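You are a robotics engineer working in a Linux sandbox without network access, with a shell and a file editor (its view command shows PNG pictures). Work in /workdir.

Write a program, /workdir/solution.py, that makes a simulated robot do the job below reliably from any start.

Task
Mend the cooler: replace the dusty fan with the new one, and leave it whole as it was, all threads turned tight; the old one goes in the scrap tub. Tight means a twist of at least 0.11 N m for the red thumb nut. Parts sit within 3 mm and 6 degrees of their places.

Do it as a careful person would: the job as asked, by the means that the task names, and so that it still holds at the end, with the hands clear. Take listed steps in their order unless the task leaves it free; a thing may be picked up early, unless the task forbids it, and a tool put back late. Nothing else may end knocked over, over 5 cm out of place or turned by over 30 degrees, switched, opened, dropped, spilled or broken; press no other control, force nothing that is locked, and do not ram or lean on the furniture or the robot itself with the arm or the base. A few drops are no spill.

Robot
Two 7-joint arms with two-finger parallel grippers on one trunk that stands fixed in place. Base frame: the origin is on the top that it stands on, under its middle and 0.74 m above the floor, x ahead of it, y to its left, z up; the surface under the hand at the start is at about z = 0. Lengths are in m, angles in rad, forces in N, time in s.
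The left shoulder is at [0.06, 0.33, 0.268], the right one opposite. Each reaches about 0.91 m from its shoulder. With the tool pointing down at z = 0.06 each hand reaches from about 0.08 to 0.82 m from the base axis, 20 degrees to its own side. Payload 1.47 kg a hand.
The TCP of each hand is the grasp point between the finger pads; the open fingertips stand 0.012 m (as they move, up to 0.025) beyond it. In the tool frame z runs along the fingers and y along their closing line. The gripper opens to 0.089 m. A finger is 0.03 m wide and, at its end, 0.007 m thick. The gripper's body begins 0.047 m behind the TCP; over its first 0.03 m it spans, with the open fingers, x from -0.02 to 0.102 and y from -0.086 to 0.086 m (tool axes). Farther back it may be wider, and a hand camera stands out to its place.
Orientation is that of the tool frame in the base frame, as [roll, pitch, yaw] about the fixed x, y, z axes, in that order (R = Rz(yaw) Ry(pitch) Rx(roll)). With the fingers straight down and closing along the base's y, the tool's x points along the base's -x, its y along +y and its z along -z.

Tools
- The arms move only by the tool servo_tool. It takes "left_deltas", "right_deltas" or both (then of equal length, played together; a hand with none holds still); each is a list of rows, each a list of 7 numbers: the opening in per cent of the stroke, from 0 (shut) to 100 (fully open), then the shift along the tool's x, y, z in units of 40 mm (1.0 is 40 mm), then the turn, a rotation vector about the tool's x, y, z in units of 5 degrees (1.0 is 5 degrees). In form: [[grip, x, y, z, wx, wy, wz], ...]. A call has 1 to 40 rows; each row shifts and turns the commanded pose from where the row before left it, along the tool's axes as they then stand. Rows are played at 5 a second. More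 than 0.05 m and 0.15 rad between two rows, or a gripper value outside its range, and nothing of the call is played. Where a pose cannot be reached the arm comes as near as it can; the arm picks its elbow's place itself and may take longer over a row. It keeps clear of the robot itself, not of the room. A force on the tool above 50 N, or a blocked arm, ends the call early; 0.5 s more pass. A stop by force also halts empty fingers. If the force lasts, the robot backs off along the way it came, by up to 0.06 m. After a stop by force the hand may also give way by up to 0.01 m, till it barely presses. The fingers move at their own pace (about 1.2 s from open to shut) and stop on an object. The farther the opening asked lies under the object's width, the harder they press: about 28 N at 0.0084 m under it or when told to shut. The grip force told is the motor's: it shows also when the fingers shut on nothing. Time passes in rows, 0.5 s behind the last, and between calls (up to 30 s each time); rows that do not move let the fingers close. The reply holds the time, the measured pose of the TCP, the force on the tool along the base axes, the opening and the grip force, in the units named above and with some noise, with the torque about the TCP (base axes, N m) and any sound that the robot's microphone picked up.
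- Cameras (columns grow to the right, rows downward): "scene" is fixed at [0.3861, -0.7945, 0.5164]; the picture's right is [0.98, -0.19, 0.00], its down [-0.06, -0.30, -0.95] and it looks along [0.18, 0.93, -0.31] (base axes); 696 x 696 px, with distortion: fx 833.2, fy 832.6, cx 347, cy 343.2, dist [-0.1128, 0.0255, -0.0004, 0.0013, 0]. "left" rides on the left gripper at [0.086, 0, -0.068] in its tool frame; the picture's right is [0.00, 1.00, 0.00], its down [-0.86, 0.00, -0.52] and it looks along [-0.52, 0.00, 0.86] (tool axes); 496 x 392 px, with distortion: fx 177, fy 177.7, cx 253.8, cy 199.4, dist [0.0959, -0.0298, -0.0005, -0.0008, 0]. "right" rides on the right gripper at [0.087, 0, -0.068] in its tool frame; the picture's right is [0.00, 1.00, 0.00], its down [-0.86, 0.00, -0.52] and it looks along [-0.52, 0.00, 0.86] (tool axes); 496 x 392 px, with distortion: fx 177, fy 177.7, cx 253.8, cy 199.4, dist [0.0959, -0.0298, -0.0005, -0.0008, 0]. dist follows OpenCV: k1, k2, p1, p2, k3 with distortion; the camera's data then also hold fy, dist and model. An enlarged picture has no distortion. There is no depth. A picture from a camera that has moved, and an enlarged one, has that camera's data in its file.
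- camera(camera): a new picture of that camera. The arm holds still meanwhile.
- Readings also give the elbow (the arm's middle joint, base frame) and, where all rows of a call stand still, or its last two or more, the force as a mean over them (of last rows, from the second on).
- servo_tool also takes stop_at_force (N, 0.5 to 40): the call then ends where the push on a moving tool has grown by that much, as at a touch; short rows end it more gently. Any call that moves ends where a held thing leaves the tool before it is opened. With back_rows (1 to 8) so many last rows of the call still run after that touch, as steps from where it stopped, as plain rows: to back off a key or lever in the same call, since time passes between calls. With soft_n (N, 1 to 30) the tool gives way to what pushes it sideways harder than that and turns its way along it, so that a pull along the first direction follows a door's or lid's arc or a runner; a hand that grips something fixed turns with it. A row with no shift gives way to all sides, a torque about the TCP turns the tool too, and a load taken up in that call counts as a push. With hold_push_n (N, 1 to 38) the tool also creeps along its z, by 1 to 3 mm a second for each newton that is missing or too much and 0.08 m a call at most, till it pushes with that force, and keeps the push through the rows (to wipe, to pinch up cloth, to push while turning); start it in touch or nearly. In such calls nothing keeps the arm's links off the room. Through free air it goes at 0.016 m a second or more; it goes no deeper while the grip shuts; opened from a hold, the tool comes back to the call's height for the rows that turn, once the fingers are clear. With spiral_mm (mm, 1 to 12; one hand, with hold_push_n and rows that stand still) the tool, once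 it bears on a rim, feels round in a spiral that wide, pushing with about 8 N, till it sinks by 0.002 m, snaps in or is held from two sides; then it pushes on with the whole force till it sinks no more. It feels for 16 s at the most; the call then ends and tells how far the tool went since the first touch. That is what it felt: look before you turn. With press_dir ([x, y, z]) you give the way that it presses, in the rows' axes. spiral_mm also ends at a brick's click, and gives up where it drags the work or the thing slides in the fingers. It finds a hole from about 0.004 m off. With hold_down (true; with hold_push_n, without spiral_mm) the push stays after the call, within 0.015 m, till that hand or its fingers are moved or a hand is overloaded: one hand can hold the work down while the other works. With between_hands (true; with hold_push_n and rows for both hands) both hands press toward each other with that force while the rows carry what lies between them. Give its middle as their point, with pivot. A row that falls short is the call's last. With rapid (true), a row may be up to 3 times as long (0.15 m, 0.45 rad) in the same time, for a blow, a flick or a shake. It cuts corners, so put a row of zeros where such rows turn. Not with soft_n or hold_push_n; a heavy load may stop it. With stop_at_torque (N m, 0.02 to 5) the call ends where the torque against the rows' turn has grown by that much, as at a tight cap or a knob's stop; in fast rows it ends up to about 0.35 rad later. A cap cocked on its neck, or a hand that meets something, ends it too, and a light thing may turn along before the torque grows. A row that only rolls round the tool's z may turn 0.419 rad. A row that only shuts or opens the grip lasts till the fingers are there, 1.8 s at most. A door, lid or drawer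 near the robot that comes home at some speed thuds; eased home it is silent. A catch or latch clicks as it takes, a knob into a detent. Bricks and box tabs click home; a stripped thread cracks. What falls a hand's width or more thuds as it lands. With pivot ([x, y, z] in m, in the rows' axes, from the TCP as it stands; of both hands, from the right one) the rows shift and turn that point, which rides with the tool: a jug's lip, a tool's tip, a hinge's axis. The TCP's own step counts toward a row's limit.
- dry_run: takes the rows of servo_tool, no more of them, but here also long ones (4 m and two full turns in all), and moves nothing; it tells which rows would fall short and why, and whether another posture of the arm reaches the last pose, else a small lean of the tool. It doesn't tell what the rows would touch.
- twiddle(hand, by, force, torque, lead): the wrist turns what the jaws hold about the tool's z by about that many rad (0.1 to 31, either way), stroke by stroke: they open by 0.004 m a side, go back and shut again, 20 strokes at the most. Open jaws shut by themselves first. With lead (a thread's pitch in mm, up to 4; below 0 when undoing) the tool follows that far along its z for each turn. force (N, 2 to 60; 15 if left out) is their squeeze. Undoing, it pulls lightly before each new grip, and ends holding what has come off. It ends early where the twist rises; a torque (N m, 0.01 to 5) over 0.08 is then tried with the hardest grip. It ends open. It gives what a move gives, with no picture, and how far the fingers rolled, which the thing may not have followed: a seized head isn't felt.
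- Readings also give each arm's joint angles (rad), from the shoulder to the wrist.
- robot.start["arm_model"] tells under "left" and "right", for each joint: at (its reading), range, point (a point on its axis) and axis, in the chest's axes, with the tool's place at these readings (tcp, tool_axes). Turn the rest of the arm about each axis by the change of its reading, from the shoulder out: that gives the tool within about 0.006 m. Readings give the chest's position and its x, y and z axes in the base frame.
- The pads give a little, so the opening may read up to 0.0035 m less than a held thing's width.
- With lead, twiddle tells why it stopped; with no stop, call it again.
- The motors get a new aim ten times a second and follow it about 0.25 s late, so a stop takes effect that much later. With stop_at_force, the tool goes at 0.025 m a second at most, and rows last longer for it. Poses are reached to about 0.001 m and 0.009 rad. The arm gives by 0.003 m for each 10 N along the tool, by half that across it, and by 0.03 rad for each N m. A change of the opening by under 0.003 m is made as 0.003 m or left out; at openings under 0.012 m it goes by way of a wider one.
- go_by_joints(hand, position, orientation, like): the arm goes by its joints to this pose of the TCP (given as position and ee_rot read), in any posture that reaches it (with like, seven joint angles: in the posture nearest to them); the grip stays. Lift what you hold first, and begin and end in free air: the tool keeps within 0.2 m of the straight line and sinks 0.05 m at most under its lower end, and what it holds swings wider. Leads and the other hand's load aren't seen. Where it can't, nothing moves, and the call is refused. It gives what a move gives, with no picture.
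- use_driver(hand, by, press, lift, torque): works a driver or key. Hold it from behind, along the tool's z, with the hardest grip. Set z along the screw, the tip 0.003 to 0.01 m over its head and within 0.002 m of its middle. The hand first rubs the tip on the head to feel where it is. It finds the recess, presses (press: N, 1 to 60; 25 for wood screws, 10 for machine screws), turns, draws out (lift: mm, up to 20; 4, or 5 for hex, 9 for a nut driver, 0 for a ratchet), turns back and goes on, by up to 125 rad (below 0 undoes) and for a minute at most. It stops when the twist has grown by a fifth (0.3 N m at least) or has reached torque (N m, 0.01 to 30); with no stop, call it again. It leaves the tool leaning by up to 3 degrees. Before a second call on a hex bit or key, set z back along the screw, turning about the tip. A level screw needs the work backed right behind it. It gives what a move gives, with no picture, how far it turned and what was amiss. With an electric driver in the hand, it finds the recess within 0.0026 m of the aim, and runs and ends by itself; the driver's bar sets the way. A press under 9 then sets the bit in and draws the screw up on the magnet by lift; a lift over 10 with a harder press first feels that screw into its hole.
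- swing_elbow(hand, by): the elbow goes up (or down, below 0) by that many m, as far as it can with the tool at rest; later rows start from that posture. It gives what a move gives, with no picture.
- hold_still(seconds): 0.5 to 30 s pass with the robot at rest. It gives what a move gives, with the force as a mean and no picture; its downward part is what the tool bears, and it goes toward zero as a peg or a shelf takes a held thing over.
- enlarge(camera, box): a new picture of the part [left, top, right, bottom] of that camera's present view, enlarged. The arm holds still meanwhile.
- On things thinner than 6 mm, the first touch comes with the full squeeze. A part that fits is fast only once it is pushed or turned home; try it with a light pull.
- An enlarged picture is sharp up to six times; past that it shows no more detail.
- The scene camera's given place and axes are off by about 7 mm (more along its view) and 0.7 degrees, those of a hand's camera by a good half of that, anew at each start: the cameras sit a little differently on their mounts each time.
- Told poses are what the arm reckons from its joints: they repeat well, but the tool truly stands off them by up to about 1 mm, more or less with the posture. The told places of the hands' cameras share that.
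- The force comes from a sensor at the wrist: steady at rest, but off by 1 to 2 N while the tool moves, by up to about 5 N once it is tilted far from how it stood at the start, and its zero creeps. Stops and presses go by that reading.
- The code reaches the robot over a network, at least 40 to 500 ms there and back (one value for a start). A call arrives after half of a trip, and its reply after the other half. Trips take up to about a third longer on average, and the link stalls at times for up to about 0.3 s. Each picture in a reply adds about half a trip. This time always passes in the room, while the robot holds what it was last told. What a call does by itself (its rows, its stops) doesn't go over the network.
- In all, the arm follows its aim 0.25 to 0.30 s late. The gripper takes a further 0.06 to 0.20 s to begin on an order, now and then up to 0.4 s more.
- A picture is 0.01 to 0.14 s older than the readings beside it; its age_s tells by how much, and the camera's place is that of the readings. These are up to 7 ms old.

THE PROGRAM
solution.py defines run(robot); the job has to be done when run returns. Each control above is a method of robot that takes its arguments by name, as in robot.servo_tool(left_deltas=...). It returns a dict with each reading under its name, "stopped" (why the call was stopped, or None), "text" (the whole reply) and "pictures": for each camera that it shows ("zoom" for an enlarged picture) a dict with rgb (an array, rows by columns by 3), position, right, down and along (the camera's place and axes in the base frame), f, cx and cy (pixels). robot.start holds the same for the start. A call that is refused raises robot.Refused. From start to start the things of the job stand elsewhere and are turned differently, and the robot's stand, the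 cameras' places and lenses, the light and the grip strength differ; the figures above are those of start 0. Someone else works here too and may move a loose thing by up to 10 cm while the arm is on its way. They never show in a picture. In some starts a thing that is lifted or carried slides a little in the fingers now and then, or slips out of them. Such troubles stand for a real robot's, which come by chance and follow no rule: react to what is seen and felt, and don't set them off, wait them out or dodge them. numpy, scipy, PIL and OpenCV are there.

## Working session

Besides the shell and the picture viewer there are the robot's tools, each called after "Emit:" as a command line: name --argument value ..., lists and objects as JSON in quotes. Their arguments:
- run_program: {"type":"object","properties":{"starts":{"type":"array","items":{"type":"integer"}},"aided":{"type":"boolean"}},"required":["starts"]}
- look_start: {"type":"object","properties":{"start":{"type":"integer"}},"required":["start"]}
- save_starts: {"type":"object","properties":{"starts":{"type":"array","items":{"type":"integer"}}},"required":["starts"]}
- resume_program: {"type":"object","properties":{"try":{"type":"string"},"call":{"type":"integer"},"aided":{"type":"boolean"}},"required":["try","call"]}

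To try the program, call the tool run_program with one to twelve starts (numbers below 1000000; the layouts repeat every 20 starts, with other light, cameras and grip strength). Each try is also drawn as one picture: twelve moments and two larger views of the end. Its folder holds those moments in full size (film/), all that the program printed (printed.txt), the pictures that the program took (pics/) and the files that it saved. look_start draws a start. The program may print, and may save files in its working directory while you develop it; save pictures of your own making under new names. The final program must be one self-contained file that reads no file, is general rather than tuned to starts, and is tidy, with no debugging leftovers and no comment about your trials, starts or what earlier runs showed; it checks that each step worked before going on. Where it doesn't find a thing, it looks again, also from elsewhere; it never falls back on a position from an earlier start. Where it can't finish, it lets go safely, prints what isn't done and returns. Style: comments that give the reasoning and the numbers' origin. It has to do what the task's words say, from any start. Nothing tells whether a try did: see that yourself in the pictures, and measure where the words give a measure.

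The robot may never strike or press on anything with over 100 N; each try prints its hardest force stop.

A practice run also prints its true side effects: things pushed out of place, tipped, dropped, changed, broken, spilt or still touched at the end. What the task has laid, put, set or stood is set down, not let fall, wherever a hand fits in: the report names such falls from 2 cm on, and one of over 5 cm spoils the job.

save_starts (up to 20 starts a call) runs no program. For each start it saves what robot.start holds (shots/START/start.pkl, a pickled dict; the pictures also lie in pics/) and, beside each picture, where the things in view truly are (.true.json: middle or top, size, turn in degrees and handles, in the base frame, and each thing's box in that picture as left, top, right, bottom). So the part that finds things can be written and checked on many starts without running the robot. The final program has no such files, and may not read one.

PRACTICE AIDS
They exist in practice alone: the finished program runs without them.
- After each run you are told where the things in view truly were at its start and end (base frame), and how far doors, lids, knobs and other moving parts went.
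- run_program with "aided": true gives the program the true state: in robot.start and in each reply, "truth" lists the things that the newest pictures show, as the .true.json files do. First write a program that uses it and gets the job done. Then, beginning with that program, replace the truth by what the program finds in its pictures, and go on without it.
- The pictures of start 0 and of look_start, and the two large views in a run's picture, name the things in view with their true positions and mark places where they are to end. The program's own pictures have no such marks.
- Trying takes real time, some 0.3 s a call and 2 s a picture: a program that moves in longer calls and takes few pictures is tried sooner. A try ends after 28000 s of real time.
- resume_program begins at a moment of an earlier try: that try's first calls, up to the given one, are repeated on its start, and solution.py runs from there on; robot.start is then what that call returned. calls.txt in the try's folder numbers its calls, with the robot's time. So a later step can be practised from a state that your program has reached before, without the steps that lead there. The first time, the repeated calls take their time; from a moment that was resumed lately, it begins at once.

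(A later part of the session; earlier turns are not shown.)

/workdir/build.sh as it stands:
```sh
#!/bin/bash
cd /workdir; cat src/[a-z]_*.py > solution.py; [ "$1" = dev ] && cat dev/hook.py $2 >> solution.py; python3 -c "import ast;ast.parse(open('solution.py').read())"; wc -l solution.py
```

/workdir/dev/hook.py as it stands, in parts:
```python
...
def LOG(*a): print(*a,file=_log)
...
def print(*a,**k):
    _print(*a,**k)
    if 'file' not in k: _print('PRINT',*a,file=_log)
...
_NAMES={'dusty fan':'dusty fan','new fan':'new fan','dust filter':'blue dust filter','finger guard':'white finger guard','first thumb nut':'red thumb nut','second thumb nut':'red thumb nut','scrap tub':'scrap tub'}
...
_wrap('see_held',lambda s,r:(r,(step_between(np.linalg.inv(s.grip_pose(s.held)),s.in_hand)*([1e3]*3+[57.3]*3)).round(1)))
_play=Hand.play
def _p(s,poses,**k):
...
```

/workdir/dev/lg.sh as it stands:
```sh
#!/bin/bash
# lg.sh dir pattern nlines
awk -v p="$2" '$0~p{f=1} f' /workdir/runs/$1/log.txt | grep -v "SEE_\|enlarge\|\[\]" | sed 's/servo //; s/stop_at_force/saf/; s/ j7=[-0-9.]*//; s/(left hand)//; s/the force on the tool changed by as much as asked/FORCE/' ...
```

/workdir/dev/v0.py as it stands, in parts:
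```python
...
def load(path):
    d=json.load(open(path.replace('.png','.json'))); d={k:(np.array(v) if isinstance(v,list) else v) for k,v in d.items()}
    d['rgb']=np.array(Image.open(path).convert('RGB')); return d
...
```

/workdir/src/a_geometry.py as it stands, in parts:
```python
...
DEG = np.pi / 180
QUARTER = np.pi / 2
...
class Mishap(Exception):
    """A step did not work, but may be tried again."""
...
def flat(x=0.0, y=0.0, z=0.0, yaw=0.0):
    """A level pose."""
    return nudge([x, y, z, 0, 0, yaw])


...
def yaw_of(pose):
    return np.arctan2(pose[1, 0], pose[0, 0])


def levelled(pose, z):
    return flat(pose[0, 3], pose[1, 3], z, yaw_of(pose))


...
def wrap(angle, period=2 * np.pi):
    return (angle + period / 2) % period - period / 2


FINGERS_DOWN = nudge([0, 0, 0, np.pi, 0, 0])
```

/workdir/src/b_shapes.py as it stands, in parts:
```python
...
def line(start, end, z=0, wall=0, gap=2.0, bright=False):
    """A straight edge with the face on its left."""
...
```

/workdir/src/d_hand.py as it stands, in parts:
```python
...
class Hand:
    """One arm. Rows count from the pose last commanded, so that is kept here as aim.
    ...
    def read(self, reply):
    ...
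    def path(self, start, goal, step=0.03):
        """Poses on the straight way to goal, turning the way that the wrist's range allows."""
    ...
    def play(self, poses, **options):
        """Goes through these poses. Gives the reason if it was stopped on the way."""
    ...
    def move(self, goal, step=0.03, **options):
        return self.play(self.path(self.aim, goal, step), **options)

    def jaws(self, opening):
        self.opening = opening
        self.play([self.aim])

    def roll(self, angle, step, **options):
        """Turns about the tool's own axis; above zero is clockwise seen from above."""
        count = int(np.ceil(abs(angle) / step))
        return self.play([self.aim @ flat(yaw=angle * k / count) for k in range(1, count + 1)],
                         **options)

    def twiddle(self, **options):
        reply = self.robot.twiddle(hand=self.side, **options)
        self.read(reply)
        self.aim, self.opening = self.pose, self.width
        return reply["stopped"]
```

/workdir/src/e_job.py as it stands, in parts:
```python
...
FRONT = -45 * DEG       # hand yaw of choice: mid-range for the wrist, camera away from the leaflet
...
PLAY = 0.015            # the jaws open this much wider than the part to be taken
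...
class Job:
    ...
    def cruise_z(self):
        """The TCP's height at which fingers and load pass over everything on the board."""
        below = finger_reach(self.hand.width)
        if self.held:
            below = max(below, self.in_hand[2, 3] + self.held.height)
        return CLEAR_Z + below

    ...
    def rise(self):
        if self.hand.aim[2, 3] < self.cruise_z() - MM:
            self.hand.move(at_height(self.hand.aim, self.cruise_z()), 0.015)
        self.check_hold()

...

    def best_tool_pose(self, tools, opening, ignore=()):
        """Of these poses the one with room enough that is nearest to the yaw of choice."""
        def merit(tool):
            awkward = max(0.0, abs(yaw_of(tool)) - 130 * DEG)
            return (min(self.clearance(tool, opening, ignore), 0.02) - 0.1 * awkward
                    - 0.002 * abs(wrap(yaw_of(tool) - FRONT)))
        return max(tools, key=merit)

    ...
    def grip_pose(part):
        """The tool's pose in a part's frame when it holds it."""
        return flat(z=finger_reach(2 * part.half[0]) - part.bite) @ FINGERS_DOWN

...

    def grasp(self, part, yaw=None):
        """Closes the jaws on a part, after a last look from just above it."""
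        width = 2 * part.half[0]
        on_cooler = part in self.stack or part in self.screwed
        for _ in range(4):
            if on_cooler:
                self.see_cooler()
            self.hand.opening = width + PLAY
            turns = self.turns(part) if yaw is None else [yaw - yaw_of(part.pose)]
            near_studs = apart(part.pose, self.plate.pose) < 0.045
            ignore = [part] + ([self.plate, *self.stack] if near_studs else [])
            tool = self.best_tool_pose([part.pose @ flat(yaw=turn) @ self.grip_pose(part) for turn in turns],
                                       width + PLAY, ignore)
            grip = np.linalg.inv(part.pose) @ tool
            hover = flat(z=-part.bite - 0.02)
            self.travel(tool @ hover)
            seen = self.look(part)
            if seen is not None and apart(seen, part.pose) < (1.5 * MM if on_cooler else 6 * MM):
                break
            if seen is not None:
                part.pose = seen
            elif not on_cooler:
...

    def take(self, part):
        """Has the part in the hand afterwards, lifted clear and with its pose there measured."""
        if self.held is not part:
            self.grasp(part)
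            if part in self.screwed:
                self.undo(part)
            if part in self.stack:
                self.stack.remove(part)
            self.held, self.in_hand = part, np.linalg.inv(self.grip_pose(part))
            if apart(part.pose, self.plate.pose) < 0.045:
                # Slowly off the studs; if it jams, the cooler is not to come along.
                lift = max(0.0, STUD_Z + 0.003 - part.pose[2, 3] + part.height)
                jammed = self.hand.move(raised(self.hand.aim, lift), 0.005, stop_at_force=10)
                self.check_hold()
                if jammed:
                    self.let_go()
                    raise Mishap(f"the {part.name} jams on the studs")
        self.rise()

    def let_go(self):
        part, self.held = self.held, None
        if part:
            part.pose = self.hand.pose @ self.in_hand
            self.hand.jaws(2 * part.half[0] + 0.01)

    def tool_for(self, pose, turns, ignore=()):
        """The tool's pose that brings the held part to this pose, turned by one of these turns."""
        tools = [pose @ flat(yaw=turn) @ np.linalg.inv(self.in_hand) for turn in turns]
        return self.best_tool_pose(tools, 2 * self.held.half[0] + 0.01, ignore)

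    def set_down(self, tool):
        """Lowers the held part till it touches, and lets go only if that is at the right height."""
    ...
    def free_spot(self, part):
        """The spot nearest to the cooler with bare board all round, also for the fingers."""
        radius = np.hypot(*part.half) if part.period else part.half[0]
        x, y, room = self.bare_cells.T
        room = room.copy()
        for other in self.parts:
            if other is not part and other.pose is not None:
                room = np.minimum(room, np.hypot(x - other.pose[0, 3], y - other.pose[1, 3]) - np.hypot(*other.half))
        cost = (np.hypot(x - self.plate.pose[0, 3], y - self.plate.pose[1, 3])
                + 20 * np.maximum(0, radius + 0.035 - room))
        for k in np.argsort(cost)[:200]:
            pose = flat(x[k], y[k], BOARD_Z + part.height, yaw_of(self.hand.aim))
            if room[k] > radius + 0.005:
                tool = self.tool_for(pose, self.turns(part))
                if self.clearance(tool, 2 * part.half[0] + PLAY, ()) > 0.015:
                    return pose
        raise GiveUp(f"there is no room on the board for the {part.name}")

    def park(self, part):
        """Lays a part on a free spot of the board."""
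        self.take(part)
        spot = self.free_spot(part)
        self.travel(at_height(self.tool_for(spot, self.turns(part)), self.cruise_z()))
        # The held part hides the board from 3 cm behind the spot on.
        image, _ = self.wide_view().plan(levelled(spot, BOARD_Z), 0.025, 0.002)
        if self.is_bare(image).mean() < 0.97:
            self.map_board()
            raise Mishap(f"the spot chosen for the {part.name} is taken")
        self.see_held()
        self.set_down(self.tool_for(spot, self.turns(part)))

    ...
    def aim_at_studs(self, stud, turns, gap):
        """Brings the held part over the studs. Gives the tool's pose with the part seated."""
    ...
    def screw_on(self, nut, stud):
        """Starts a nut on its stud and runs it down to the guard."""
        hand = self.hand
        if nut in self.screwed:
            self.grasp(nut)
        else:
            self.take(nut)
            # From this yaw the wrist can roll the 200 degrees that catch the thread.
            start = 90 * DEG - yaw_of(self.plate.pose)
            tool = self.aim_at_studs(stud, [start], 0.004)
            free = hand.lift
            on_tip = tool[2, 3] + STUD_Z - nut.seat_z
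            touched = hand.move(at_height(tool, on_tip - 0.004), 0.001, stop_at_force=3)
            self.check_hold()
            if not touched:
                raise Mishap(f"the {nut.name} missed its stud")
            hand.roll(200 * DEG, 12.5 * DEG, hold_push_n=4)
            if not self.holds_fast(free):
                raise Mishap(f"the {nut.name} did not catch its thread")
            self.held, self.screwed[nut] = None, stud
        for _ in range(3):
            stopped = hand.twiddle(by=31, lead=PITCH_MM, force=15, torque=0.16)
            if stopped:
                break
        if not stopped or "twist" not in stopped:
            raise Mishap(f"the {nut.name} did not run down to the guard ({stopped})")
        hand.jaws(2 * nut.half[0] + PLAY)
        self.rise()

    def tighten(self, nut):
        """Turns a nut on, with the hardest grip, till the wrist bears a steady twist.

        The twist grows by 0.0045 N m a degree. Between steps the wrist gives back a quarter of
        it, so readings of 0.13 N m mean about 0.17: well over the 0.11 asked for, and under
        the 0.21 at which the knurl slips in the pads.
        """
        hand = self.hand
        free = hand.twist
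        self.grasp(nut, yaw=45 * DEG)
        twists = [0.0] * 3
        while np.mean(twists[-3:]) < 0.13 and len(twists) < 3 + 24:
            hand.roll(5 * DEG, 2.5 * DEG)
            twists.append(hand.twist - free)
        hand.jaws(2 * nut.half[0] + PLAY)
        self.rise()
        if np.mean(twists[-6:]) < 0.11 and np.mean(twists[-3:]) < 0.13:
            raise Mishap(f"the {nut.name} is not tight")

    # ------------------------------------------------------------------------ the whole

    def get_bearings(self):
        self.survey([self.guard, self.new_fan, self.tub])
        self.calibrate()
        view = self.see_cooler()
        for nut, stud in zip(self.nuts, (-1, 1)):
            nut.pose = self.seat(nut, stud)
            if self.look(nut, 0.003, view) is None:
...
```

View /workdir/runs/019_start11/film.png

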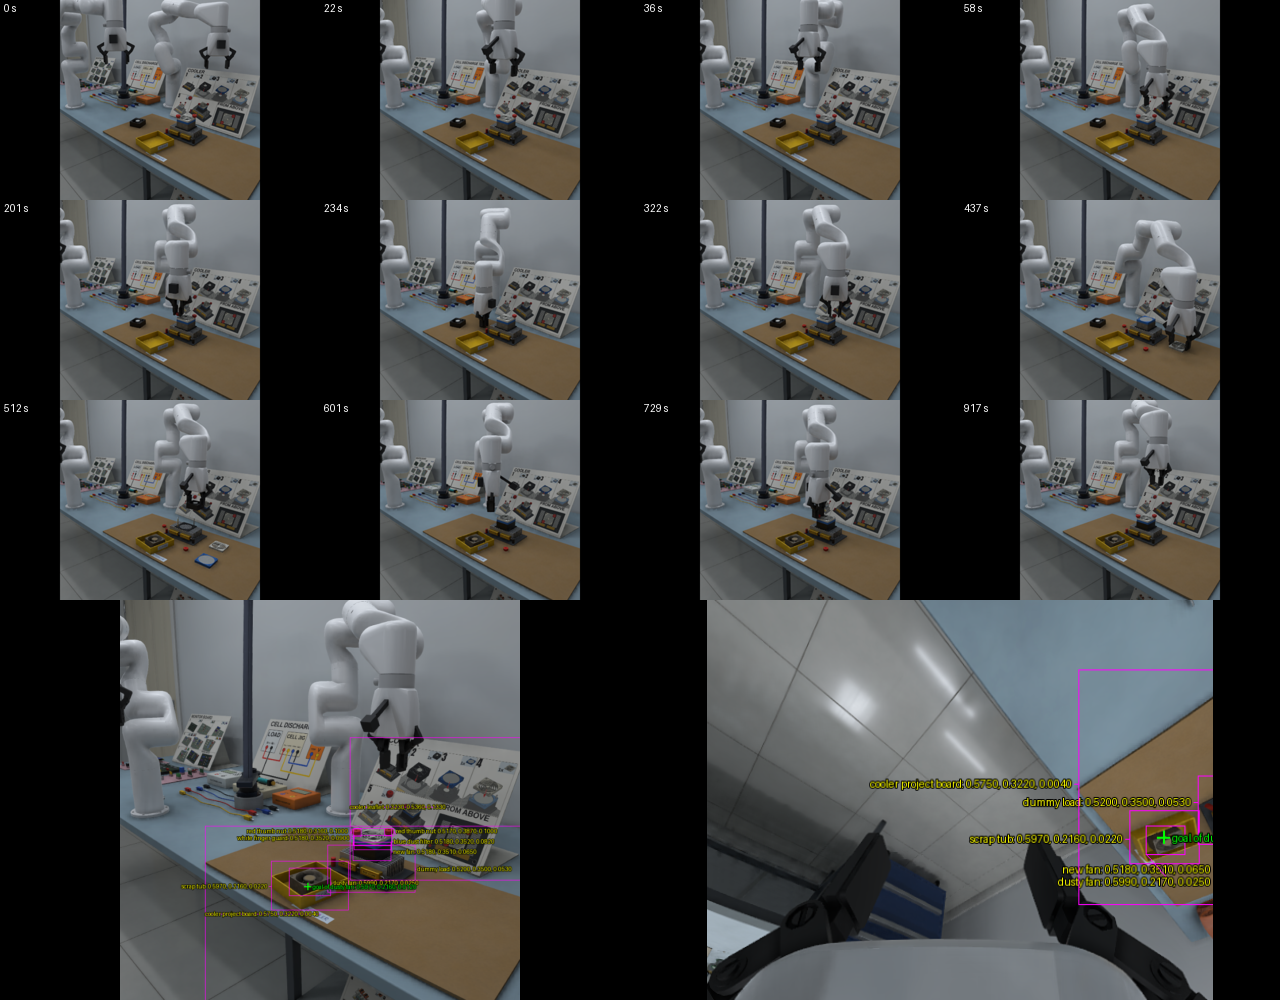

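```bash
cd /workdir; python3 -c "
from PIL import Image
import glob
fs=sorted(glob.glob('runs/019_start11/film/*.png'))
print(Image.open(fs[0]).size)
W=Image.open(fs[0]).size[0]
out=Image.new('RGB',(4*320,3*320))
for i,f in enumerate(fs):
    im=Image.open(f); w,h=im.size
    out.paste(im.crop((int(w*.5),int(h*.25),w,int(h*.75))).resize((320,320)),(i%4*320,i//4*320))
out.save('view/leaf.png')"; dev/lg.sh 019_start11 "#1 " 60 150 | grep -v "see \|->"
```

```text
(640, 400)

  #1 t1 n1  p=[0.3905, 0.5084, 0.3013] r=[179.9   0.  179.9] F=[0.1, 0.0, 0.0] Mz=0.0 w=0.0888 g=0.1 
  #2 t2 n1  p=[0.3899, 0.5082, 0.3299] r=[179.9   0.  179.9] F=[-0.1, 0.2, 0.2] Mz=0.0 w=0.0888 g=0.1  off [-0.6 -0.1 -0.1] [ 0. -0. -0.]
  #3 t5 n12  p=[0.3902, 0.5082, 0.3299] r=[179.9   0.  179.9] F=[0.2, -0.1, -0.4] Mz=-0.01 w=0.0888 g=0.0 
  #4 t8 n9  p=[0.5721, 0.3127, 0.3299] r=[179.9  -0.1 180. ] F=[0.1, 0.1, -0.2] Mz=0.0 w=0.0888 g=0.3  off [ 0.1  0.7 -0.1] [-0.1  0.1 -0.1]
  #5 t15 n31  p=[0.5719, 0.3119, 0.2993] r=[-180.     0.   -43.7] F=[0.2, 0.2, -0.1] Mz=0.0 w=0.0888 g=0.1  off [-0.1 -0.1 -0.7] [-0.  -0.   0.2]
  #6 camera {'camera': 'left'}
SURVEY 
  #7 t16 n2  p=[0.5758, 0.3242, 0.2997] r=[-180.     0.   -43.6] F=[0.0, 0.2, -0.2] Mz=-0.01 w=0.0888 g=0.1  off [-0.2  0.2 -0.3] [-0.  -0.   0.1]
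  #11 t26 n6  p=[0.6154, 0.4526, 0.2993] r=[-180.     0.   -43.6] F=[0.3, -0.1, -0.2] Mz=0.01 w=0.0888 g=0.2  off [ 0.3  0.3 -0.7] [-0.  -0.   0.1]
  #15 t36 n10  p=[0.4494, 0.278, 0.2996] r=[-179.9    0.   -43.6] F=[0.3, 0.1, -0.1] Mz=-0.01 w=0.0888 g=0.0  off [-0.5 -0.3 -0.4] [0.1 0.  0.1]
CALIBRATE
  #17 t40 n6  p=[0.4708, 0.4003, 0.2202] r=[-180.     0.   -43.6] F=[-0.3, 0.1, -0.3] Mz=0.0 w=0.0888 g=0.1  off [-0.2  0.3  0.2] [-0.  -0.   0.3]
  #19 t42 n4  p=[0.4705, 0.3999, 0.1496] r=[-179.9    0.1  -43.2] F=[0.1, 0.1, -0.1] Mz=0.0 w=0.0888 g=0.0  off [-0.5 -0.1 -0.4] [ 0.1 -0.1 -0.1]
  #21 t46 n14  p=[0.5209, 0.3533, 0.1501] r=[ 179.7    0.  -133.1] F=[-0.1, 0.1, -0.3] Mz=-0.01 w=0.0888 g=0.0  off [ 0.4 -0.1  0.1] [-0.3  0.  -0.2]
  #23 t50 n14  p=[0.5205, 0.3528, 0.1496] r=[-179.9    0.2  -43.4] F=[0.4, -0.1, -0.1] Mz=0.0 w=0.0888 g=0.1  off [-0.  -0.6 -0.4] [ 0.1 -0.2  0.1]
  #25 t54 n14  p=[0.5209, 0.3533, 0.1504] r=[180.   -0.1  46.6] F=[0.0, 0.1, -0.5] Mz=-0.01 w=0.0888 g=0.1  off [ 0.4 -0.1  0.4] [-0.   0.1  0.1]
  #27 t58 n14  p=[0.4691, 0.3997, 0.1344] r=[179.8   0.  -43.4] F=[0.2, -0.2, -0.1] Mz=0.0 w=0.0888 g=0.0  off [-0.   0.1  0.1] [-0.2  0.  -0.3]
PARK first thumb nut
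GRASP first thumb nut
  #29 t59 n2  p=[0.4692, 0.3997, 0.1345] r=[179.8   0.  -43.4] F=[0.2, -0.2, -0.1] Mz=-0.01 w=0.0888 g=0.0  off [ 0.  -0.1  0.2] [-0.2  0.  -0.2]
  #31 t61 n5  p=[0.5194, 0.3175, 0.1509] r=[179.9   0.1 -43.5] F=[0.2, 0.1, -0.4] Mz=0.0 w=0.0336 g=0.1  off [ 0.1 -0.  -0.4] [-0.1 -0.1 -0.1]
  #33 t64 n7 {'saf': 6} p=[0.519, 0.3166, 0.1229] r=[179.9   0.1 -43.6] F=[0.4, -0.1, -0.5] Mz=-0.01 w=0.0336 g=0.1  off [-0.3 -0.9 -0.6] [-0.1 -0.1 -
  #34 t65 n1  p=[0.519, 0.3171, 0.1233] r=[179.9   0.1 -43.5] F=[0.5, 0.1, -0.4] Mz=0.0 w=0.0184 g=23.3  off [-0.3 -0.4 -0.2] [-0.1 -0.1 -0.1]
UNDO first thumb nut
  #35 t128 twidd n0 {'hand': 'left', 'by': -31, 'lead': -0.7, 'force': 20} p=[0.519, 0.3165, 0.1244] r=[179.7   0.2 146.5] F=[0.4, 0.2, -0.3] Mz=0.0 w
  #36 t201 twidd n0 {'hand': 'left', 'by': -31, 'lead': -0.7, 'force': 20} p=[0.5193, 0.3166, 0.1319] r=[179.7  -0.1 146.3] F=[0.2, 0.2, -0.4] Mz=0.01
  #37 t202 n2 {'saf': 10} p=[0.5191, 0.3164, 0.1385] r=[179.7  -0.1 146.3] F=[-0.2, 0.4, -0.6] Mz=-0.01 w=0.0187 g=28.0  off [-0.2 -0.2 -0.4] [-0. -0.
  #38 t203 n1  p=[0.5197, 0.3164, 0.1408] r=[179.7  -0.1 146.3] F=[-0.2, 0.3, -0.5] Mz=-0.01 w=0.0187 g=28.2  off [ 0.4 -0.2 -0.7] [ 0. -0.  0.]
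  #39 t211 n38  p=[0.4275, 0.2602, 0.1408] r=[-180.     0.1 -123.4] F=[0.3, 0.2, -0.2] Mz=-0.02 w=0.0187 g=27.6  off [-0.2 -0.5 -0.7] [-0.  -0.1 -0.3]
  #40 camera {'camera': 'left'}
SET_DOWN 
  #42 t212 n2  p=[0.4276, 0.2595, 0.1397] r=[-179.8   -0.4 -123.9] F=[0.1, 0.3, -0.5] Mz=0.01 w=0.0187 g=28.2  off [ 0.  -0.7 -0.6] [ 0.2 -0.1  0.1]
  #43 t217 n11 {'saf': 6} p=[0.4279, 0.2598, 0.0454] r=[-179.9   -0.4 -123.9] F=[-0.1, 0.0, 1.3] Mz=0.01 w=0.01 g=0.2 stopped in row 11 : the held thi
  #44 t219 n7  p=[0.4275, 0.2597, 0.1373] r=[-179.8   -0.3 -123.9] F=[0.1, 0.2, -0.4] Mz=-0.01 w=0.01 g=0.0  off [-0.4 -0.1  0.4] [ 0.1 -0.1  0. ]
SEARCH first thumb nut
```

View /workdir/view/leaf.png

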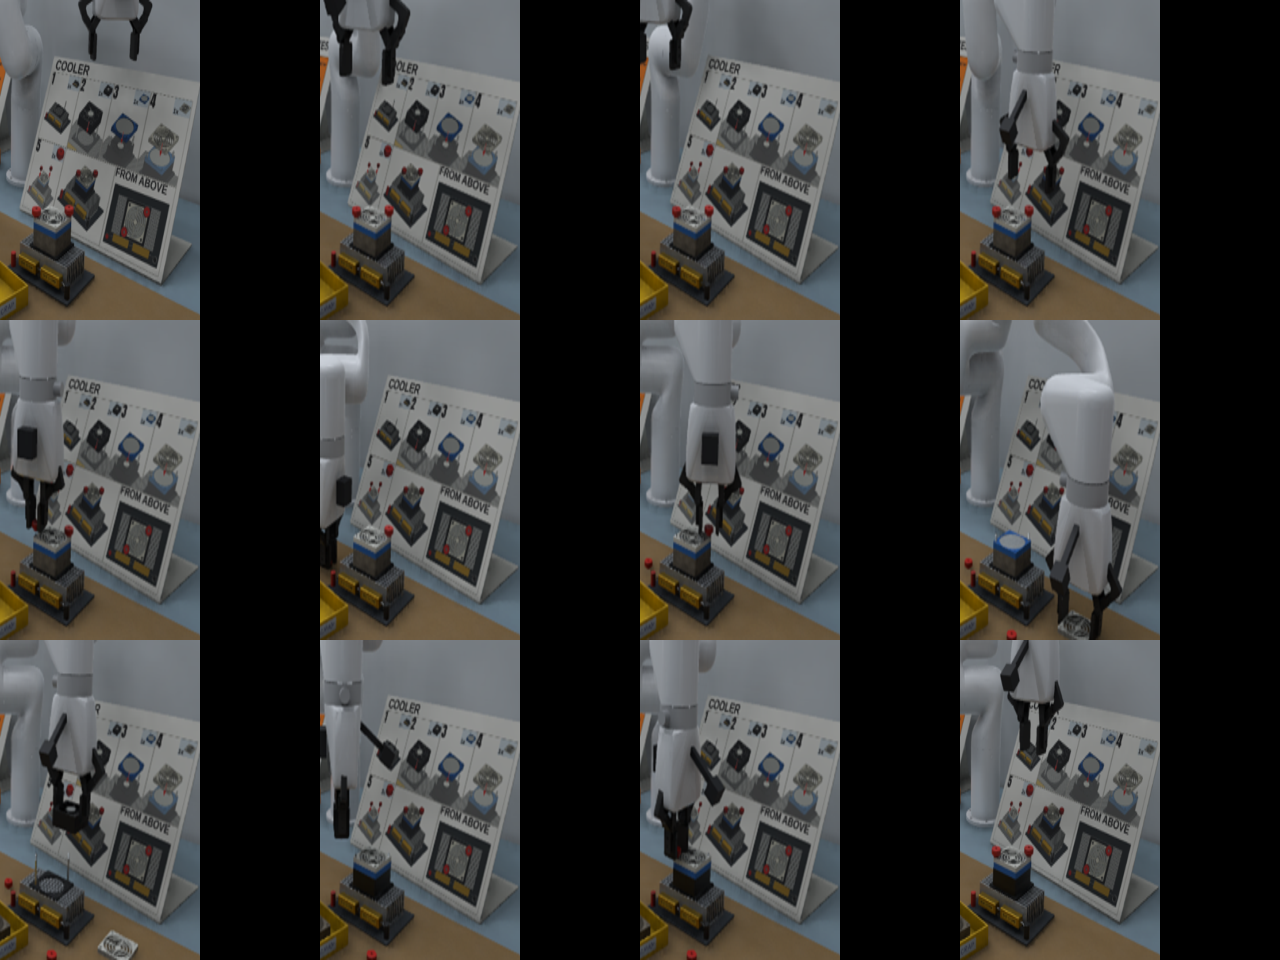

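```bash
cd /workdir; ls runs/018_start11/film; python3 -c "
from PIL import Image
import numpy as np, glob
for r in ('018','019'):
    fs=sorted(glob.glob('runs/%s_start11/film/*.png'%r))
    a=[np.asarray(Image.open(f).convert('L'),float)[270:290,440:510] for f in fs]
    print(r,[round(float(np.abs(x-a[0]).mean()),1) for x in a])
"; dev/lg.sh 019_start11 "#203 " 60 150 | grep -v "see \|->"; tail -3 runs/018_start11/log.txt | cut -c1-200; head -c 600 runs/019_start11/calls.txt
```

```text
00_0s.png
01_15s.png
02_36s.png
03_51s.png
04_65s.png
05_212s.png
06_296s.png
07_410s.png
08_459s.png
09_512s.png
10_600s.png
11_638s.png
018 [0.0, 5.7, 5.0, 8.2, 8.0, 4.2, 8.8, 9.1, 6.1, 10.6, 7.6, 5.4]
019 [0.0, 5.7, 5.2, 5.6, 7.4, 3.9, 9.0, 31.0, 7.1, 6.8, 7.8, 4.6]

  #203 t728 twidd n0 {'hand': 'left', 'by': 31, 'lead': 0.7, 'force': 15, 'torque': 0.16} p=[0.5189, 0.3163, 0.1228] r=[180.    0.4  44. ] F=[0.0, 0.3
  #204 t730 n1  p=[0.5189, 0.3163, 0.1227] r=[180.    0.4  44. ] F=[0.1, 0.3, -1.1] Mz=-0.02 w=0.0336 g=0.1  off [ 0.   0.  -0.1] [-0. -0. -0.]
  #205 t730 n1  p=[0.519, 0.3161, 0.1366] r=[180.    0.4  44. ] F=[-0.2, 0.5, -1.2] Mz=-0.01 w=0.0336 g=0.1  off [ 0.1 -0.2 -0.2] [0. 0. 0.]
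SCREW_ON second thumb nut 
GRASP second thumb nut
  #206 t734 n13  p=[0.6461, 0.3346, 0.1368] r=[179.9   0.  -43.8] F=[-0.2, 0.5, -1.1] Mz=-0.01 w=0.0336 g=0.1  off [-0.1 -0.3  0. ] [-0.1  0.  -0.1]
  #207 t738 n9 {'saf': 6} p=[0.646, 0.3353, 0.0654] r=[179.9   0.  -43.7] F=[0.2, 0.4, -0.9] Mz=0.0 w=0.0336 g=0.0  off [-0.2  0.4  0.1] [-0.1  0.  -0
  #209 t740 n7 {'saf': 6} p=[0.6459, 0.3357, 0.0378] r=[179.9   0.  -43.7] F=[-0.2, 0.2, -1.2] Mz=-0.01 w=0.0336 g=0.1  off [0.1 0.5 0.3] [-0.1  0.  -
  #210 t741 n1  p=[0.6458, 0.3357, 0.0377] r=[179.9   0.  -43.7] F=[-0.1, 0.3, -1.1] Mz=-0.01 w=0.0184 g=22.4  off [0.  0.5 0.2] [-0.1  0.  -0.2]
  #211 t744 n7  p=[0.6452, 0.3353, 0.1417] r=[179.8   0.1 -43.7] F=[-0.1, 0.3, -1.3] Mz=0.0 w=0.0184 g=22.1  off [-0.6  0.1  0.2] [-0.2 -0.1 -0.2]
  #212 t748 n19  p=[0.5181, 0.2835, 0.153] r=[-179.7    0.1   90.1] F=[0.0, 0.5, -1.2] Mz=-0.01 w=0.0184 g=22.7  off [-0.1 -0.2  1.5] [ 0.3 -0.1 -0.1]
  #213 t749 n2  p=[0.5185, 0.2835, 0.1516] r=[179.7   0.2  90.1] F=[-0.1, 0.4, -0.9] Mz=-0.01 w=0.0184 g=22.8  off [ 0.3 -0.2  0.1] [-0.3 -0.2 -0.1]
  #215 t751 n5  p=[0.5172, 0.3868, 0.1419] r=[179.7  -0.2  90.1] F=[-0.2, 0.5, -0.9] Mz=-0.01 w=0.0184 g=22.8  off [-0.  -0.3  0.4] [-0.3  0.2 -0.2]
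  #216 t752 n2 {'saf': 6} p=[0.5171, 0.3867, 0.1379] r=[179.7  -0.2  90.1] F=[-0.2, 0.4, -0.9] Mz=0.0 w=0.0184 g=22.7  off [-0.1 -0.4  0.4] [-0.3  0.2
  #218 t753 n1  p=[0.5174, 0.3859, 0.1337] r=[179.7   0.8  90.1] F=[-0.2, 0.4, -0.9] Mz=-0.02 w=0.0184 g=23.1  off [-0.  -0.1 -0.1] [-0.3 -0.  -0.2]
  #219 t755 n9 {'saf': 3} p=[0.5171, 0.3864, 0.1296] r=[179.8   0.8  90.1] F=[-1.8, 1.0, -1.8] Mz=0.01 w=0.0184 g=22.6 stopped in row 6 : the force on
  #220 t759 n16 {'hold_push_n': 4} p=[0.5179, 0.3884, 0.1289] r=[-179.6   -0.5 -109.9] F=[-2.9, 5.0, 2.3] Mz=0.0 w=0.0187 g=22.3  off [0.5 2.4 1.2] [ 
  #221 t760 n1  p=[0.5179, 0.3883, 0.1289] r=[-179.6   -0.4 -109.8] F=[-0.8, 5.3, -1.4] Mz=0.0 w=0.0184 g=22.6  off [ 0.5  2.3 -1. ] [ 0.1 -0.4 -0.3]
  #222 t761 n1  p=[0.5179, 0.3881, 0.1291] r=[-179.6   -0.3 -109.8] F=[0.3, 5.3, -3.4] Mz=0.01 w=0.0184 g=22.7  off [ 0.5  2.1 -1.8] [ 0.1 -0.5 -0.3]
  #223 t762 n1  p=[0.5177, 0.3883, 0.1289] r=[-179.6   -0.4 -109.8] F=[-2.3, 4.1, 0.1] Mz=-0.01 w=0.0187 g=22.3  off [0.3 2.3 0. ] [ 0.1 -0.4 -0.3]
  #224 t821 twidd n0 {'hand': 'left', 'by': 31, 'lead': 0.7, 'force': 15, 'torque': 0.16} p=[0.5173, 0.3871, 0.1279] r=[-179.6    0.1 -149.9] F=[-0.1,
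  #225 t876 twidd n0 {'hand': 'left', 'by': 31, 'lead': 0.7, 'force': 15, 'torque': 0.16} p=[0.5169, 0.3869, 0.1254] r=[179.4  -0.8  43.7] F=[0.1, 0.2
  #226 t877 n1  p=[0.5169, 0.3868, 0.1254] r=[179.4  -0.8  43.7] F=[-0.1, 0.3, -0.9] Mz=-0.01 w=0.0336 g=0.2  off [ 0.  -0.1  0. ] [ 0.  0. -0.]
  #227 t878 n1  p=[0.517, 0.3867, 0.1371] r=[179.4  -0.8  43.7] F=[-0.5, 0.3, -0.7] Mz=-0.01 w=0.0336 g=0.0  off [ 0.1 -0.2  0.3] [ 0.  0. -0.]
TIGHTEN first thumb nut
GRASP first thumb nut
  #228 t881 n13  p=[0.468, 0.3986, 0.1475] r=[-179.8    0.   -43.6] F=[0.1, 0.4, -0.8] Mz=0.0 w=0.0336 g=0.1  off [-0.9 -0.2  0.7] [ 0.2 -0.  -0.2]
  #230 t885 n13  p=[0.519, 0.3164, 0.152] r=[-179.9   -0.1   45.4] F=[-0.2, 0.3, -0.6] Mz=-0.01 w=0.0336 g=0.0  off [ 0.1 -0.3  0.7] [ 0.1  0.1 -0.4]
  #232 t887 n7 {'saf': 6} p=[0.5193, 0.3163, 0.1237] r=[-179.9   -0.1   45.4] F=[-0.4, 0.4, -0.6] Mz=-0.02 w=0.0336 g=0.0  off [ 0.4 -0.4  0.2] [ 0.1 
  #233 t888 n1  p=[0.5192, 0.3163, 0.1236] r=[180.   -0.1  45.4] F=[-1.0, 0.6, -0.4] Mz=0.0 w=0.0187 g=23.8  off [ 0.3 -0.4  0.1] [-0.   0.1 -0.4]
  #234 t890 n2  p=[0.5193, 0.3164, 0.1236] r=[180.   -0.1  40.5] F=[1.2, 0.3, -0.8] Mz=0.15 w=0.0187 g=23.5  off [ 0.4 -0.3  0.1] [-0.   0.1 -0.5]
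  #235 t891 n2  p=[0.5195, 0.3165, 0.1236] r=[-180.    -0.1   35.2] F=[-1.0, 0.8, -0.3] Mz=0.11 w=0.0187 g=23.0  off [ 0.6 -0.2  0.1] [-0.   0.1 -0.2]
  #236 t892 n2  p=[0.5196, 0.3165, 0.1236] r=[-180.    -0.2   30.4] F=[1.7, 0.3, -0.9] Mz=0.11 w=0.0187 g=23.7  off [ 0.7 -0.2  0.1] [-0.   0.2 -0.4]
  #237 t893 n1  p=[0.5193, 0.3165, 0.1242] r=[-179.8    0.2   30.3] F=[-0.1, 0.5, -0.7] Mz=-0.01 w=0.0336 g=0.0  off [ 0.4 -0.2  0.7] [ 0.2 -0.2 -0.3]
  #238 t894 n1  p=[0.5188, 0.3166, 0.1378] r=[-179.8    0.1   30.4] F=[-0.5, 0.2, -0.9] Mz=-0.02 w=0.0336 g=0.0  off [-0.1 -0.1  1. ] [ 0.2 -0.1 -0.4]
TIGHTEN second thumb nut
GRASP second thumb nut
  #239 t897 n11  p=[0.4688, 0.3993, 0.1476] r=[-179.9    0.1  -43.7] F=[-0.2, 0.4, -1.0] Mz=-0.02 w=0.0336 g=0.1  off [-0.2  0.3  0.8] [ 0.1 -0.1 -0. 
  #241 t900 n13  p=[0.5175, 0.3875, 0.1524] r=[180.    0.3  45.2] F=[-0.2, 0.7, -0.9] Mz=-0.01 w=0.0336 g=0.1  off [ 0.3 -0.1  1.1] [ 0.  -0.3 -0.2]
  #243 t903 n7 {'saf': 6} p=[0.517, 0.3876, 0.124] r=[-179.9    0.4   45.1] F=[-0.3, 0.5, -0.9] Mz=-0.01 w=0.0336 g=0.2  off [-0.2  0.   0.5] [ 0.1 -0
  #244 t904 n1  p=[0.5174, 0.3873, 0.1243] r=[179.9   0.3  45.1] F=[0.5, -0.8, -0.3] Mz=-0.05 w=0.0187 g=23.4  off [ 0.2 -0.3  0.8] [-0.1 -0.3 -0.1]
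  #245 t905 n2  p=[0.5176, 0.3878, 0.1244] r=[-180.     0.1   40.4] F=[1.3, -0.3, -0.9] Mz=0.12 w=0.0187 g=23.5  off [0.4 0.2 0.9] [ 0.  -0.1 -0.4]
  #246 t906 n2  p=[0.5174, 0.3876, 0.1244] r=[180.    0.   35.5] F=[0.3, 0.0, -0.2] Mz=0.03 w=0.0187 g=22.6  off [0.2 0.  0.9] [ 0.  -0.  -0.5]
  #247 t908 n2  p=[0.5174, 0.3875, 0.1244] r=[179.9   0.   30.3] F=[-0.1, 0.2, -0.7] Mz=0.04 w=0.0187 g=23.1  off [ 0.2 -0.1  0.9] [-0.1  0.  -0.3]
  #248 t909 n2  p=[0.5174, 0.3875, 0.1244] r=[-180.     0.    25.3] F=[0.2, 0.5, -1.0] Mz=0.11 w=0.0187 g=22.5  off [ 0.2 -0.1  0.9] [ 0.  -0.  -0.3]
  #249 t910 n2  p=[0.5174, 0.3875, 0.1244] r=[-180.     0.    20.3] F=[-0.1, 0.3, -0.8] Mz=0.09 w=0.0187 g=22.3  off [ 0.2 -0.1  0.9] [ 0.  -0.  -0.3]
  #250 t911 n2  p=[0.5175, 0.3875, 0.1244] r=[179.9  -0.2  15.6] F=[1.5, 0.2, -0.7] Mz=0.16 w=0.0187 g=22.7  off [ 0.3 -0.1  0.9] [-0.1  0.2 -0.6]
  #251 t912 n1  p=[0.5173, 0.3877, 0.1242] r=[-180.     0.3   15. ] F=[-0.3, 0.6, -0.7] Mz=-0.01 w=0.0336 g=0.0  off [0.1 0.1 0.7] [ 0.  -0.3 -0. ]
PRINT Stopped: the finger guard was not found. Not done: screw on the first thumb nut; screw on the second thumb nut; tighten the first thumb nut; tighten the second thumb nut; check the cooler.
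  #217 t638 servo n1  p=[0.6073, 0.2845, 0.3003] r=[-179.8   -0.1  -43.4] F=[-0.2, 0.1, -0.7] Mz=0.0 w=0.0187 g=23.3 j7=-0.639 
      off [-1.  -1.1  0.3] [ 0.2  0.1 -0.1]
1 0.9 s servo_tool
2 1.7 s servo_tool
3 5.0 s servo_tool
4 8.1 s servo_tool
5 15.0 s servo_tool
6 15.1 s camera
7 16.5 s servo_tool
8 16.7 s enlarge
9 19.8 s enlarge
10 22.4 s enlarge
11 26.4 s servo_tool
12 26.6 s enlarge
13 28.9 s enlarge
14 31.1 s enlarge
15 35.7 s servo_tool
16 35.9 s enlarge
17 39.8 s servo_tool
18 39.9 s enlarge
19 41.7 s servo_tool
20 41.9 s enlarge
21 45.7 s servo_tool
22 45.9 s enlarge
23 49.8 s servo_tool
24 50.0 s enlarge
25 53.8 s servo_tool
26 54.0 s enlarge
27 57.9 s servo_tool
28 58.0 s enlarge
29 59.3 s servo_tool
30 59.5 s enlarge
31 61.4 s servo_tool
32 61.5 
```

```bash
cd /workdir; python3 -c "
from PIL import Image, ImageDraw
import glob
out=Image.new('RGB',(6*230,4*230))
for k,r in enumerate(('018','019')):
  fs=sorted(glob.glob('runs/%s_start11/film/*.png'%r))
  for i,f in enumerate(fs):
    im=Image.open(f).convert('RGB'); c=im.crop((420,185,535,300)).resize((230,230),Image.LANCZOS)
    d=ImageDraw.Draw(c); d.text((2,2),r+' '+f.split('/')[-1],fill='red'); d.line((0,190,230,190),fill='red'); d.line((105,0,105,230),fill='red')
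    out.paste(c,(i%6*230,(i//6+2*k)*230))
out.save('view/leaf.png')"
```

```text
(no output)
```

View /workdir/view/leaf.png

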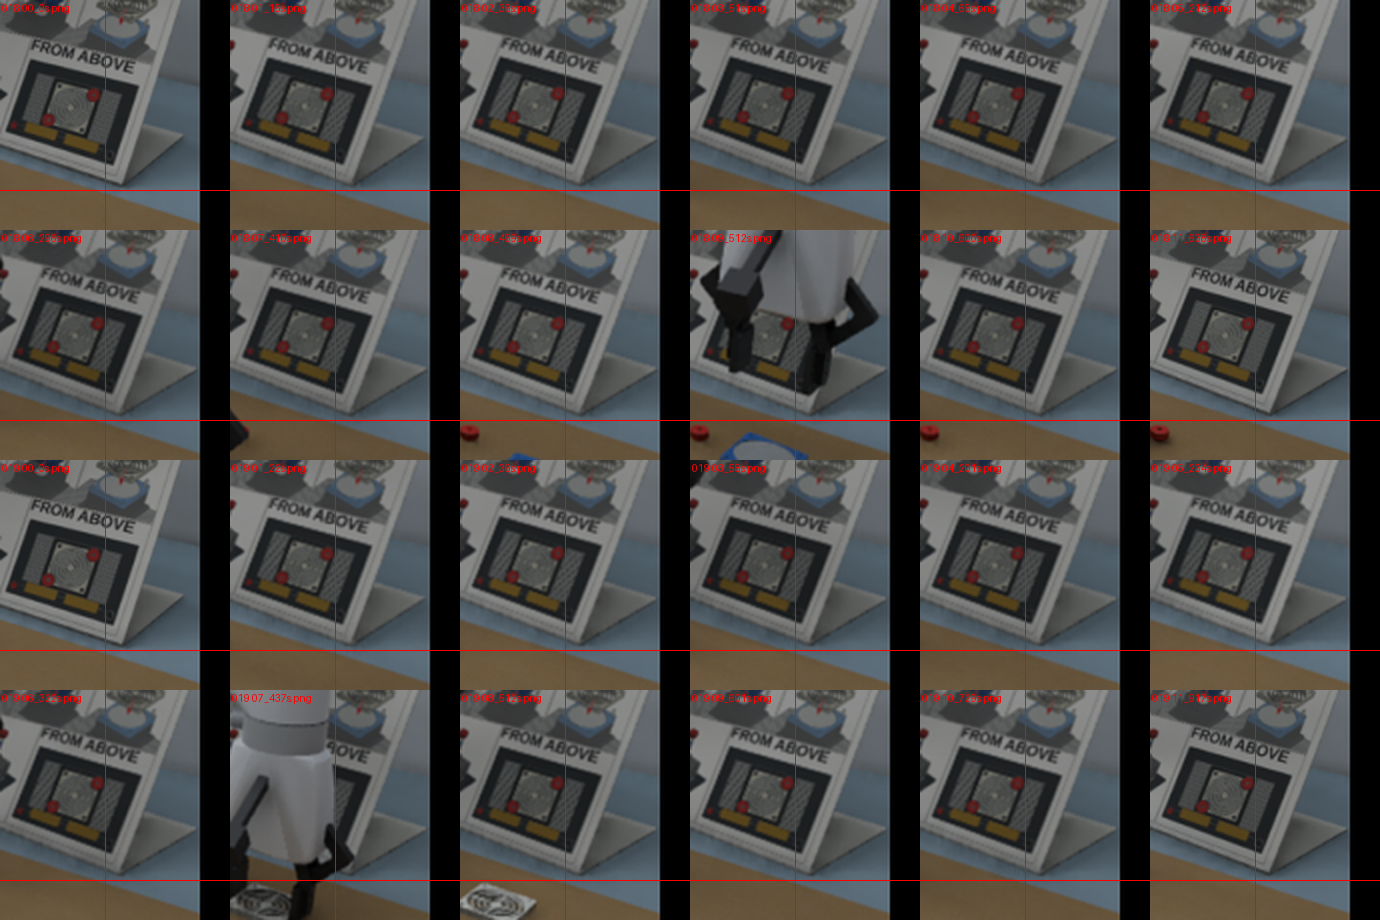

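```bash
cd /workdir; cat dev/ed.py; python3 - <<'E'
import json
t=json.load(open('shots/3/pics/000_scene.true.json'))
print(type(t), [k for k in t] if isinstance(t,dict) else '')
for x in (t if isinstance(t,list) else t.get('things',[])): print({k:v for k,v in x.items() if k!='box'})
E
```

```text
def sub(f,*pairs):
    f='/workdir/'+f; s=open(f).read()
    for a,b in pairs:
        assert s.count(a)==1,(f,s.count(a),a); s=s.replace(a,b)
    open(f,'w').write(s)
def cut(f,start,end,new):
    f='/workdir/'+f; s=open(f).read(); a=s.index(start); b=s.index(end,a) if end else len(s); open(f,'w').write(s[:a]+new+s[b:])
<class 'dict'> ['time_s', 'things']
{'name': 'dummy load', 'centre': [0.593, 0.208, 0.053], 'size': [0.16, 0.11, 0.09], 'yaw': 51.0, 'tilt': 0, 'foot_top_z': [0.008, 0.098]}
{'name': 'new fan', 'centre': [0.447, 0.235, 0.021], 'size': [0.06, 0.06, 0.025], 'yaw': -141.0, 'tilt': 0, 'foot_top_z': [0.008, 0.033]}
{'name': 'blue dust filter', 'centre': [0.591, 0.21, 0.082], 'size': [0.06, 0.06, 0.009], 'yaw': 51.0, 'tilt': 0, 'foot_top_z': [0.078, 0.087]}
{'name': 'white finger guard', 'centre': [0.591, 0.21, 0.09], 'size': [0.06, 0.06, 0.007], 'yaw': 51.0, 'tilt': 0, 'foot_top_z': [0.087, 0.094]}
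{'name': 'red thumb nut', 'centre': [0.595, 0.174, 0.1], 'size': [0.019, 0.019, 0.012], 'yaw': 51.0, 'tilt': 0, 'foot_top_z': [0.094, 0.106]}
{'name': 'red thumb nut', 'centre': [0.587, 0.245, 0.1], 'size': [0.019, 0.019, 0.012], 'yaw': 51.0, 'tilt': 0, 'foot_top_z': [0.094, 0.106]}
{'name': 'dusty fan', 'centre': [0.591, 0.21, 0.066], 'size': [0.06, 0.06, 0.025], 'yaw': 51.0, 'tilt': 0, 'foot_top_z': [0.053, 0.078]}
{'name': 'scrap tub', 'top': [0.547, 0.418, 0.012], 'size': [0.108, 0.096], 'yaw': -50.0}
{'name': 'cooler leaflet', 'centre': [0.4, 0.567, 0.133], 'size': [0.42, 0.193, 0.265], 'yaw': 42.0, 'tilt': 0, 'foot_top_z': [0.0, 0.265]}
{'name': 'scrap tub', 'centre': [0.547, 0.418, 0.022], 'size': [0.116, 0.104, 0.028], 'yaw': -50.0, 'tilt': 0, 'foot_top_z': [0.008, 0.036]}
{'name': 'cooler project board', 'centre': [0.552, 0.297, 0.004], 'size': [0.66, 0.33, 0.008], 'yaw': 47.0, 'tilt': 0, 'foot_top_z': [0.0, 0.008]}
```

```bash
cd /workdir; python3 - <<'E'
import sys; sys.path.insert(0,'dev'); from ed import *
cut('src/d_hand.py','    def roll(self','    def twiddle','''    def roll(self, angle, step, axis=np.eye(4), **options):
        """Turns about an axis that rides with the tool; above zero is clockwise seen from above."""
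        count = int(np.ceil(abs(angle) / step))
        turns = [flat(yaw=angle * k / count) for k in range(1, count + 1)]
        return self.play([self.aim @ axis @ turn @ np.linalg.inv(axis) for turn in turns], **options)

''')
sub('src/e_job.py',
('''    def best_tool_pose(self, tools, opening, ignore=()):
        """Of these poses the one with room enough that is nearest to the yaw of choice."""''',
'''    def best_tool_pose(self, tools, opening, ignore, yaw):
        """Of these poses the one with room enough that is nearest to this yaw."""'''),
('wrap(yaw_of(tool) - FRONT)))','wrap(yaw_of(tool) - yaw)))'),
('def grasp(self, part, yaw=None):','def grasp(self, part, yaw=FRONT):'),
('''            turns = self.turns(part) if yaw is None else [yaw - yaw_of(part.pose)]
''',''),
('''            tool = self.best_tool_pose([part.pose @ flat(yaw=turn) @ self.grip_pose(part) for turn in turns],
                                       width + PLAY, ignore)
''','''            tools = [part.pose @ flat(yaw=turn) @ self.grip_pose(part) for turn in self.turns(part)]
            tool = self.best_tool_pose(tools, width + PLAY, ignore, yaw)
'''),
('def take(self, part):','def take(self, part, yaw=FRONT):'),
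('''            self.grasp(part)
            if part in self.screwed:''','''            self.grasp(part, yaw)
            if part in self.screwed:'''),
('''        """The tool's pose that brings the held part to this pose, turned by one of these turns."""
''','''        """The tool's pose that brings the held part to this pose, turned by one of these turns.
        The least turn of the hand is preferred, so that parts go back the way round they were."""
'''),
('2 * self.held.half[0] + 0.01, ignore)','2 * self.held.half[0] + 0.01, ignore, yaw_of(self.hand.aim))'),
('''                tool = self.tool_for(pose, self.turns(part))
''','''                tool = self.tool_for(pose, [0])
'''),
('self.tool_for(spot, self.turns(part)), self.cruise_z()','self.tool_for(spot, [0]), self.cruise_z()'),
('self.set_down(self.tool_for(spot, self.turns(part)))','self.set_down(self.tool_for(spot, [0]))'),
('''            self.take(nut)
            # From this yaw the wrist can roll the 200 degrees that catch the thread.
            start = 90 * DEG - yaw_of(self.plate.pose)
            tool = self.aim_at_studs(stud, [start], 0.004)
''','''            # From this yaw the wrist can roll the 200 degrees that catch the thread.
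            self.take(nut, QUARTER)
            tool = self.aim_at_studs(stud, [QUARTER - yaw_of(self.plate.pose)], 0.004)
'''),
('hand.roll(200 * DEG, 12.5 * DEG, hold_push_n=4)','hand.roll(200 * DEG, 8 * DEG, self.in_hand @ FINGERS_DOWN, hold_push_n=4)'),
('''            self.held, self.screwed[nut] = None, stud
''','''            self.let_go()
            self.screwed[nut] = stud
            # The nut may have sat off the tool's axis, about which the strokes will turn.
            hand.move(levelled(nut.pose, nut.pose[2, 3]) @ self.grip_pose(nut))
'''),
)
cut('src/e_job.py','    def tighten(self','    # ------------------------------------------------------------------------ the whole','''    def tighten(self, nut):
        """Turns a nut on, with the hardest grip, till it is felt to withstand 0.14 N m.

        Between steps the wrist gives back part of its twist, so each reading is a lower bound;
        the readings' noise is under 0.02. The knurl slips in the pads at about 0.2 N m, which
        keeps the thread from harm.
        """
        hand = self.hand
        free = hand.twist
        self.grasp(nut, 45 * DEG)
        twist = 0.0
        for _ in range(24):
            hand.roll(4 * DEG, 2 * DEG)
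            twist = max(twist, hand.twist - free)
            if twist >= 0.14:
                break
        hand.jaws(2 * nut.half[0] + PLAY)
        self.rise()
        if twist < 0.125:
            raise Mishap(f"the {nut.name} is not tight")

''')
s=open('dev/hook.py').read()
s=s.replace("_play=Hand.play","""_search=Job.search
def _s(s,part,*a,**k):
    _S.setdefault('lost',[]).append((_S['n'],part.name))
    try: return _search(s,part,*a,**k)
    finally:
        c=[(t['centre'],t['yaw'],t['tilt']) for t in _S['truth'] if t['name']==_NAMES.get(part.name) and 'centre' in t]
        LOG('   TRUTH',part.name,c)
Job.search=_s
_play=Hand.play""")
open('dev/hook.py','w').write(s)
E
./build.sh dev
```

```text
1217 solution.py
```

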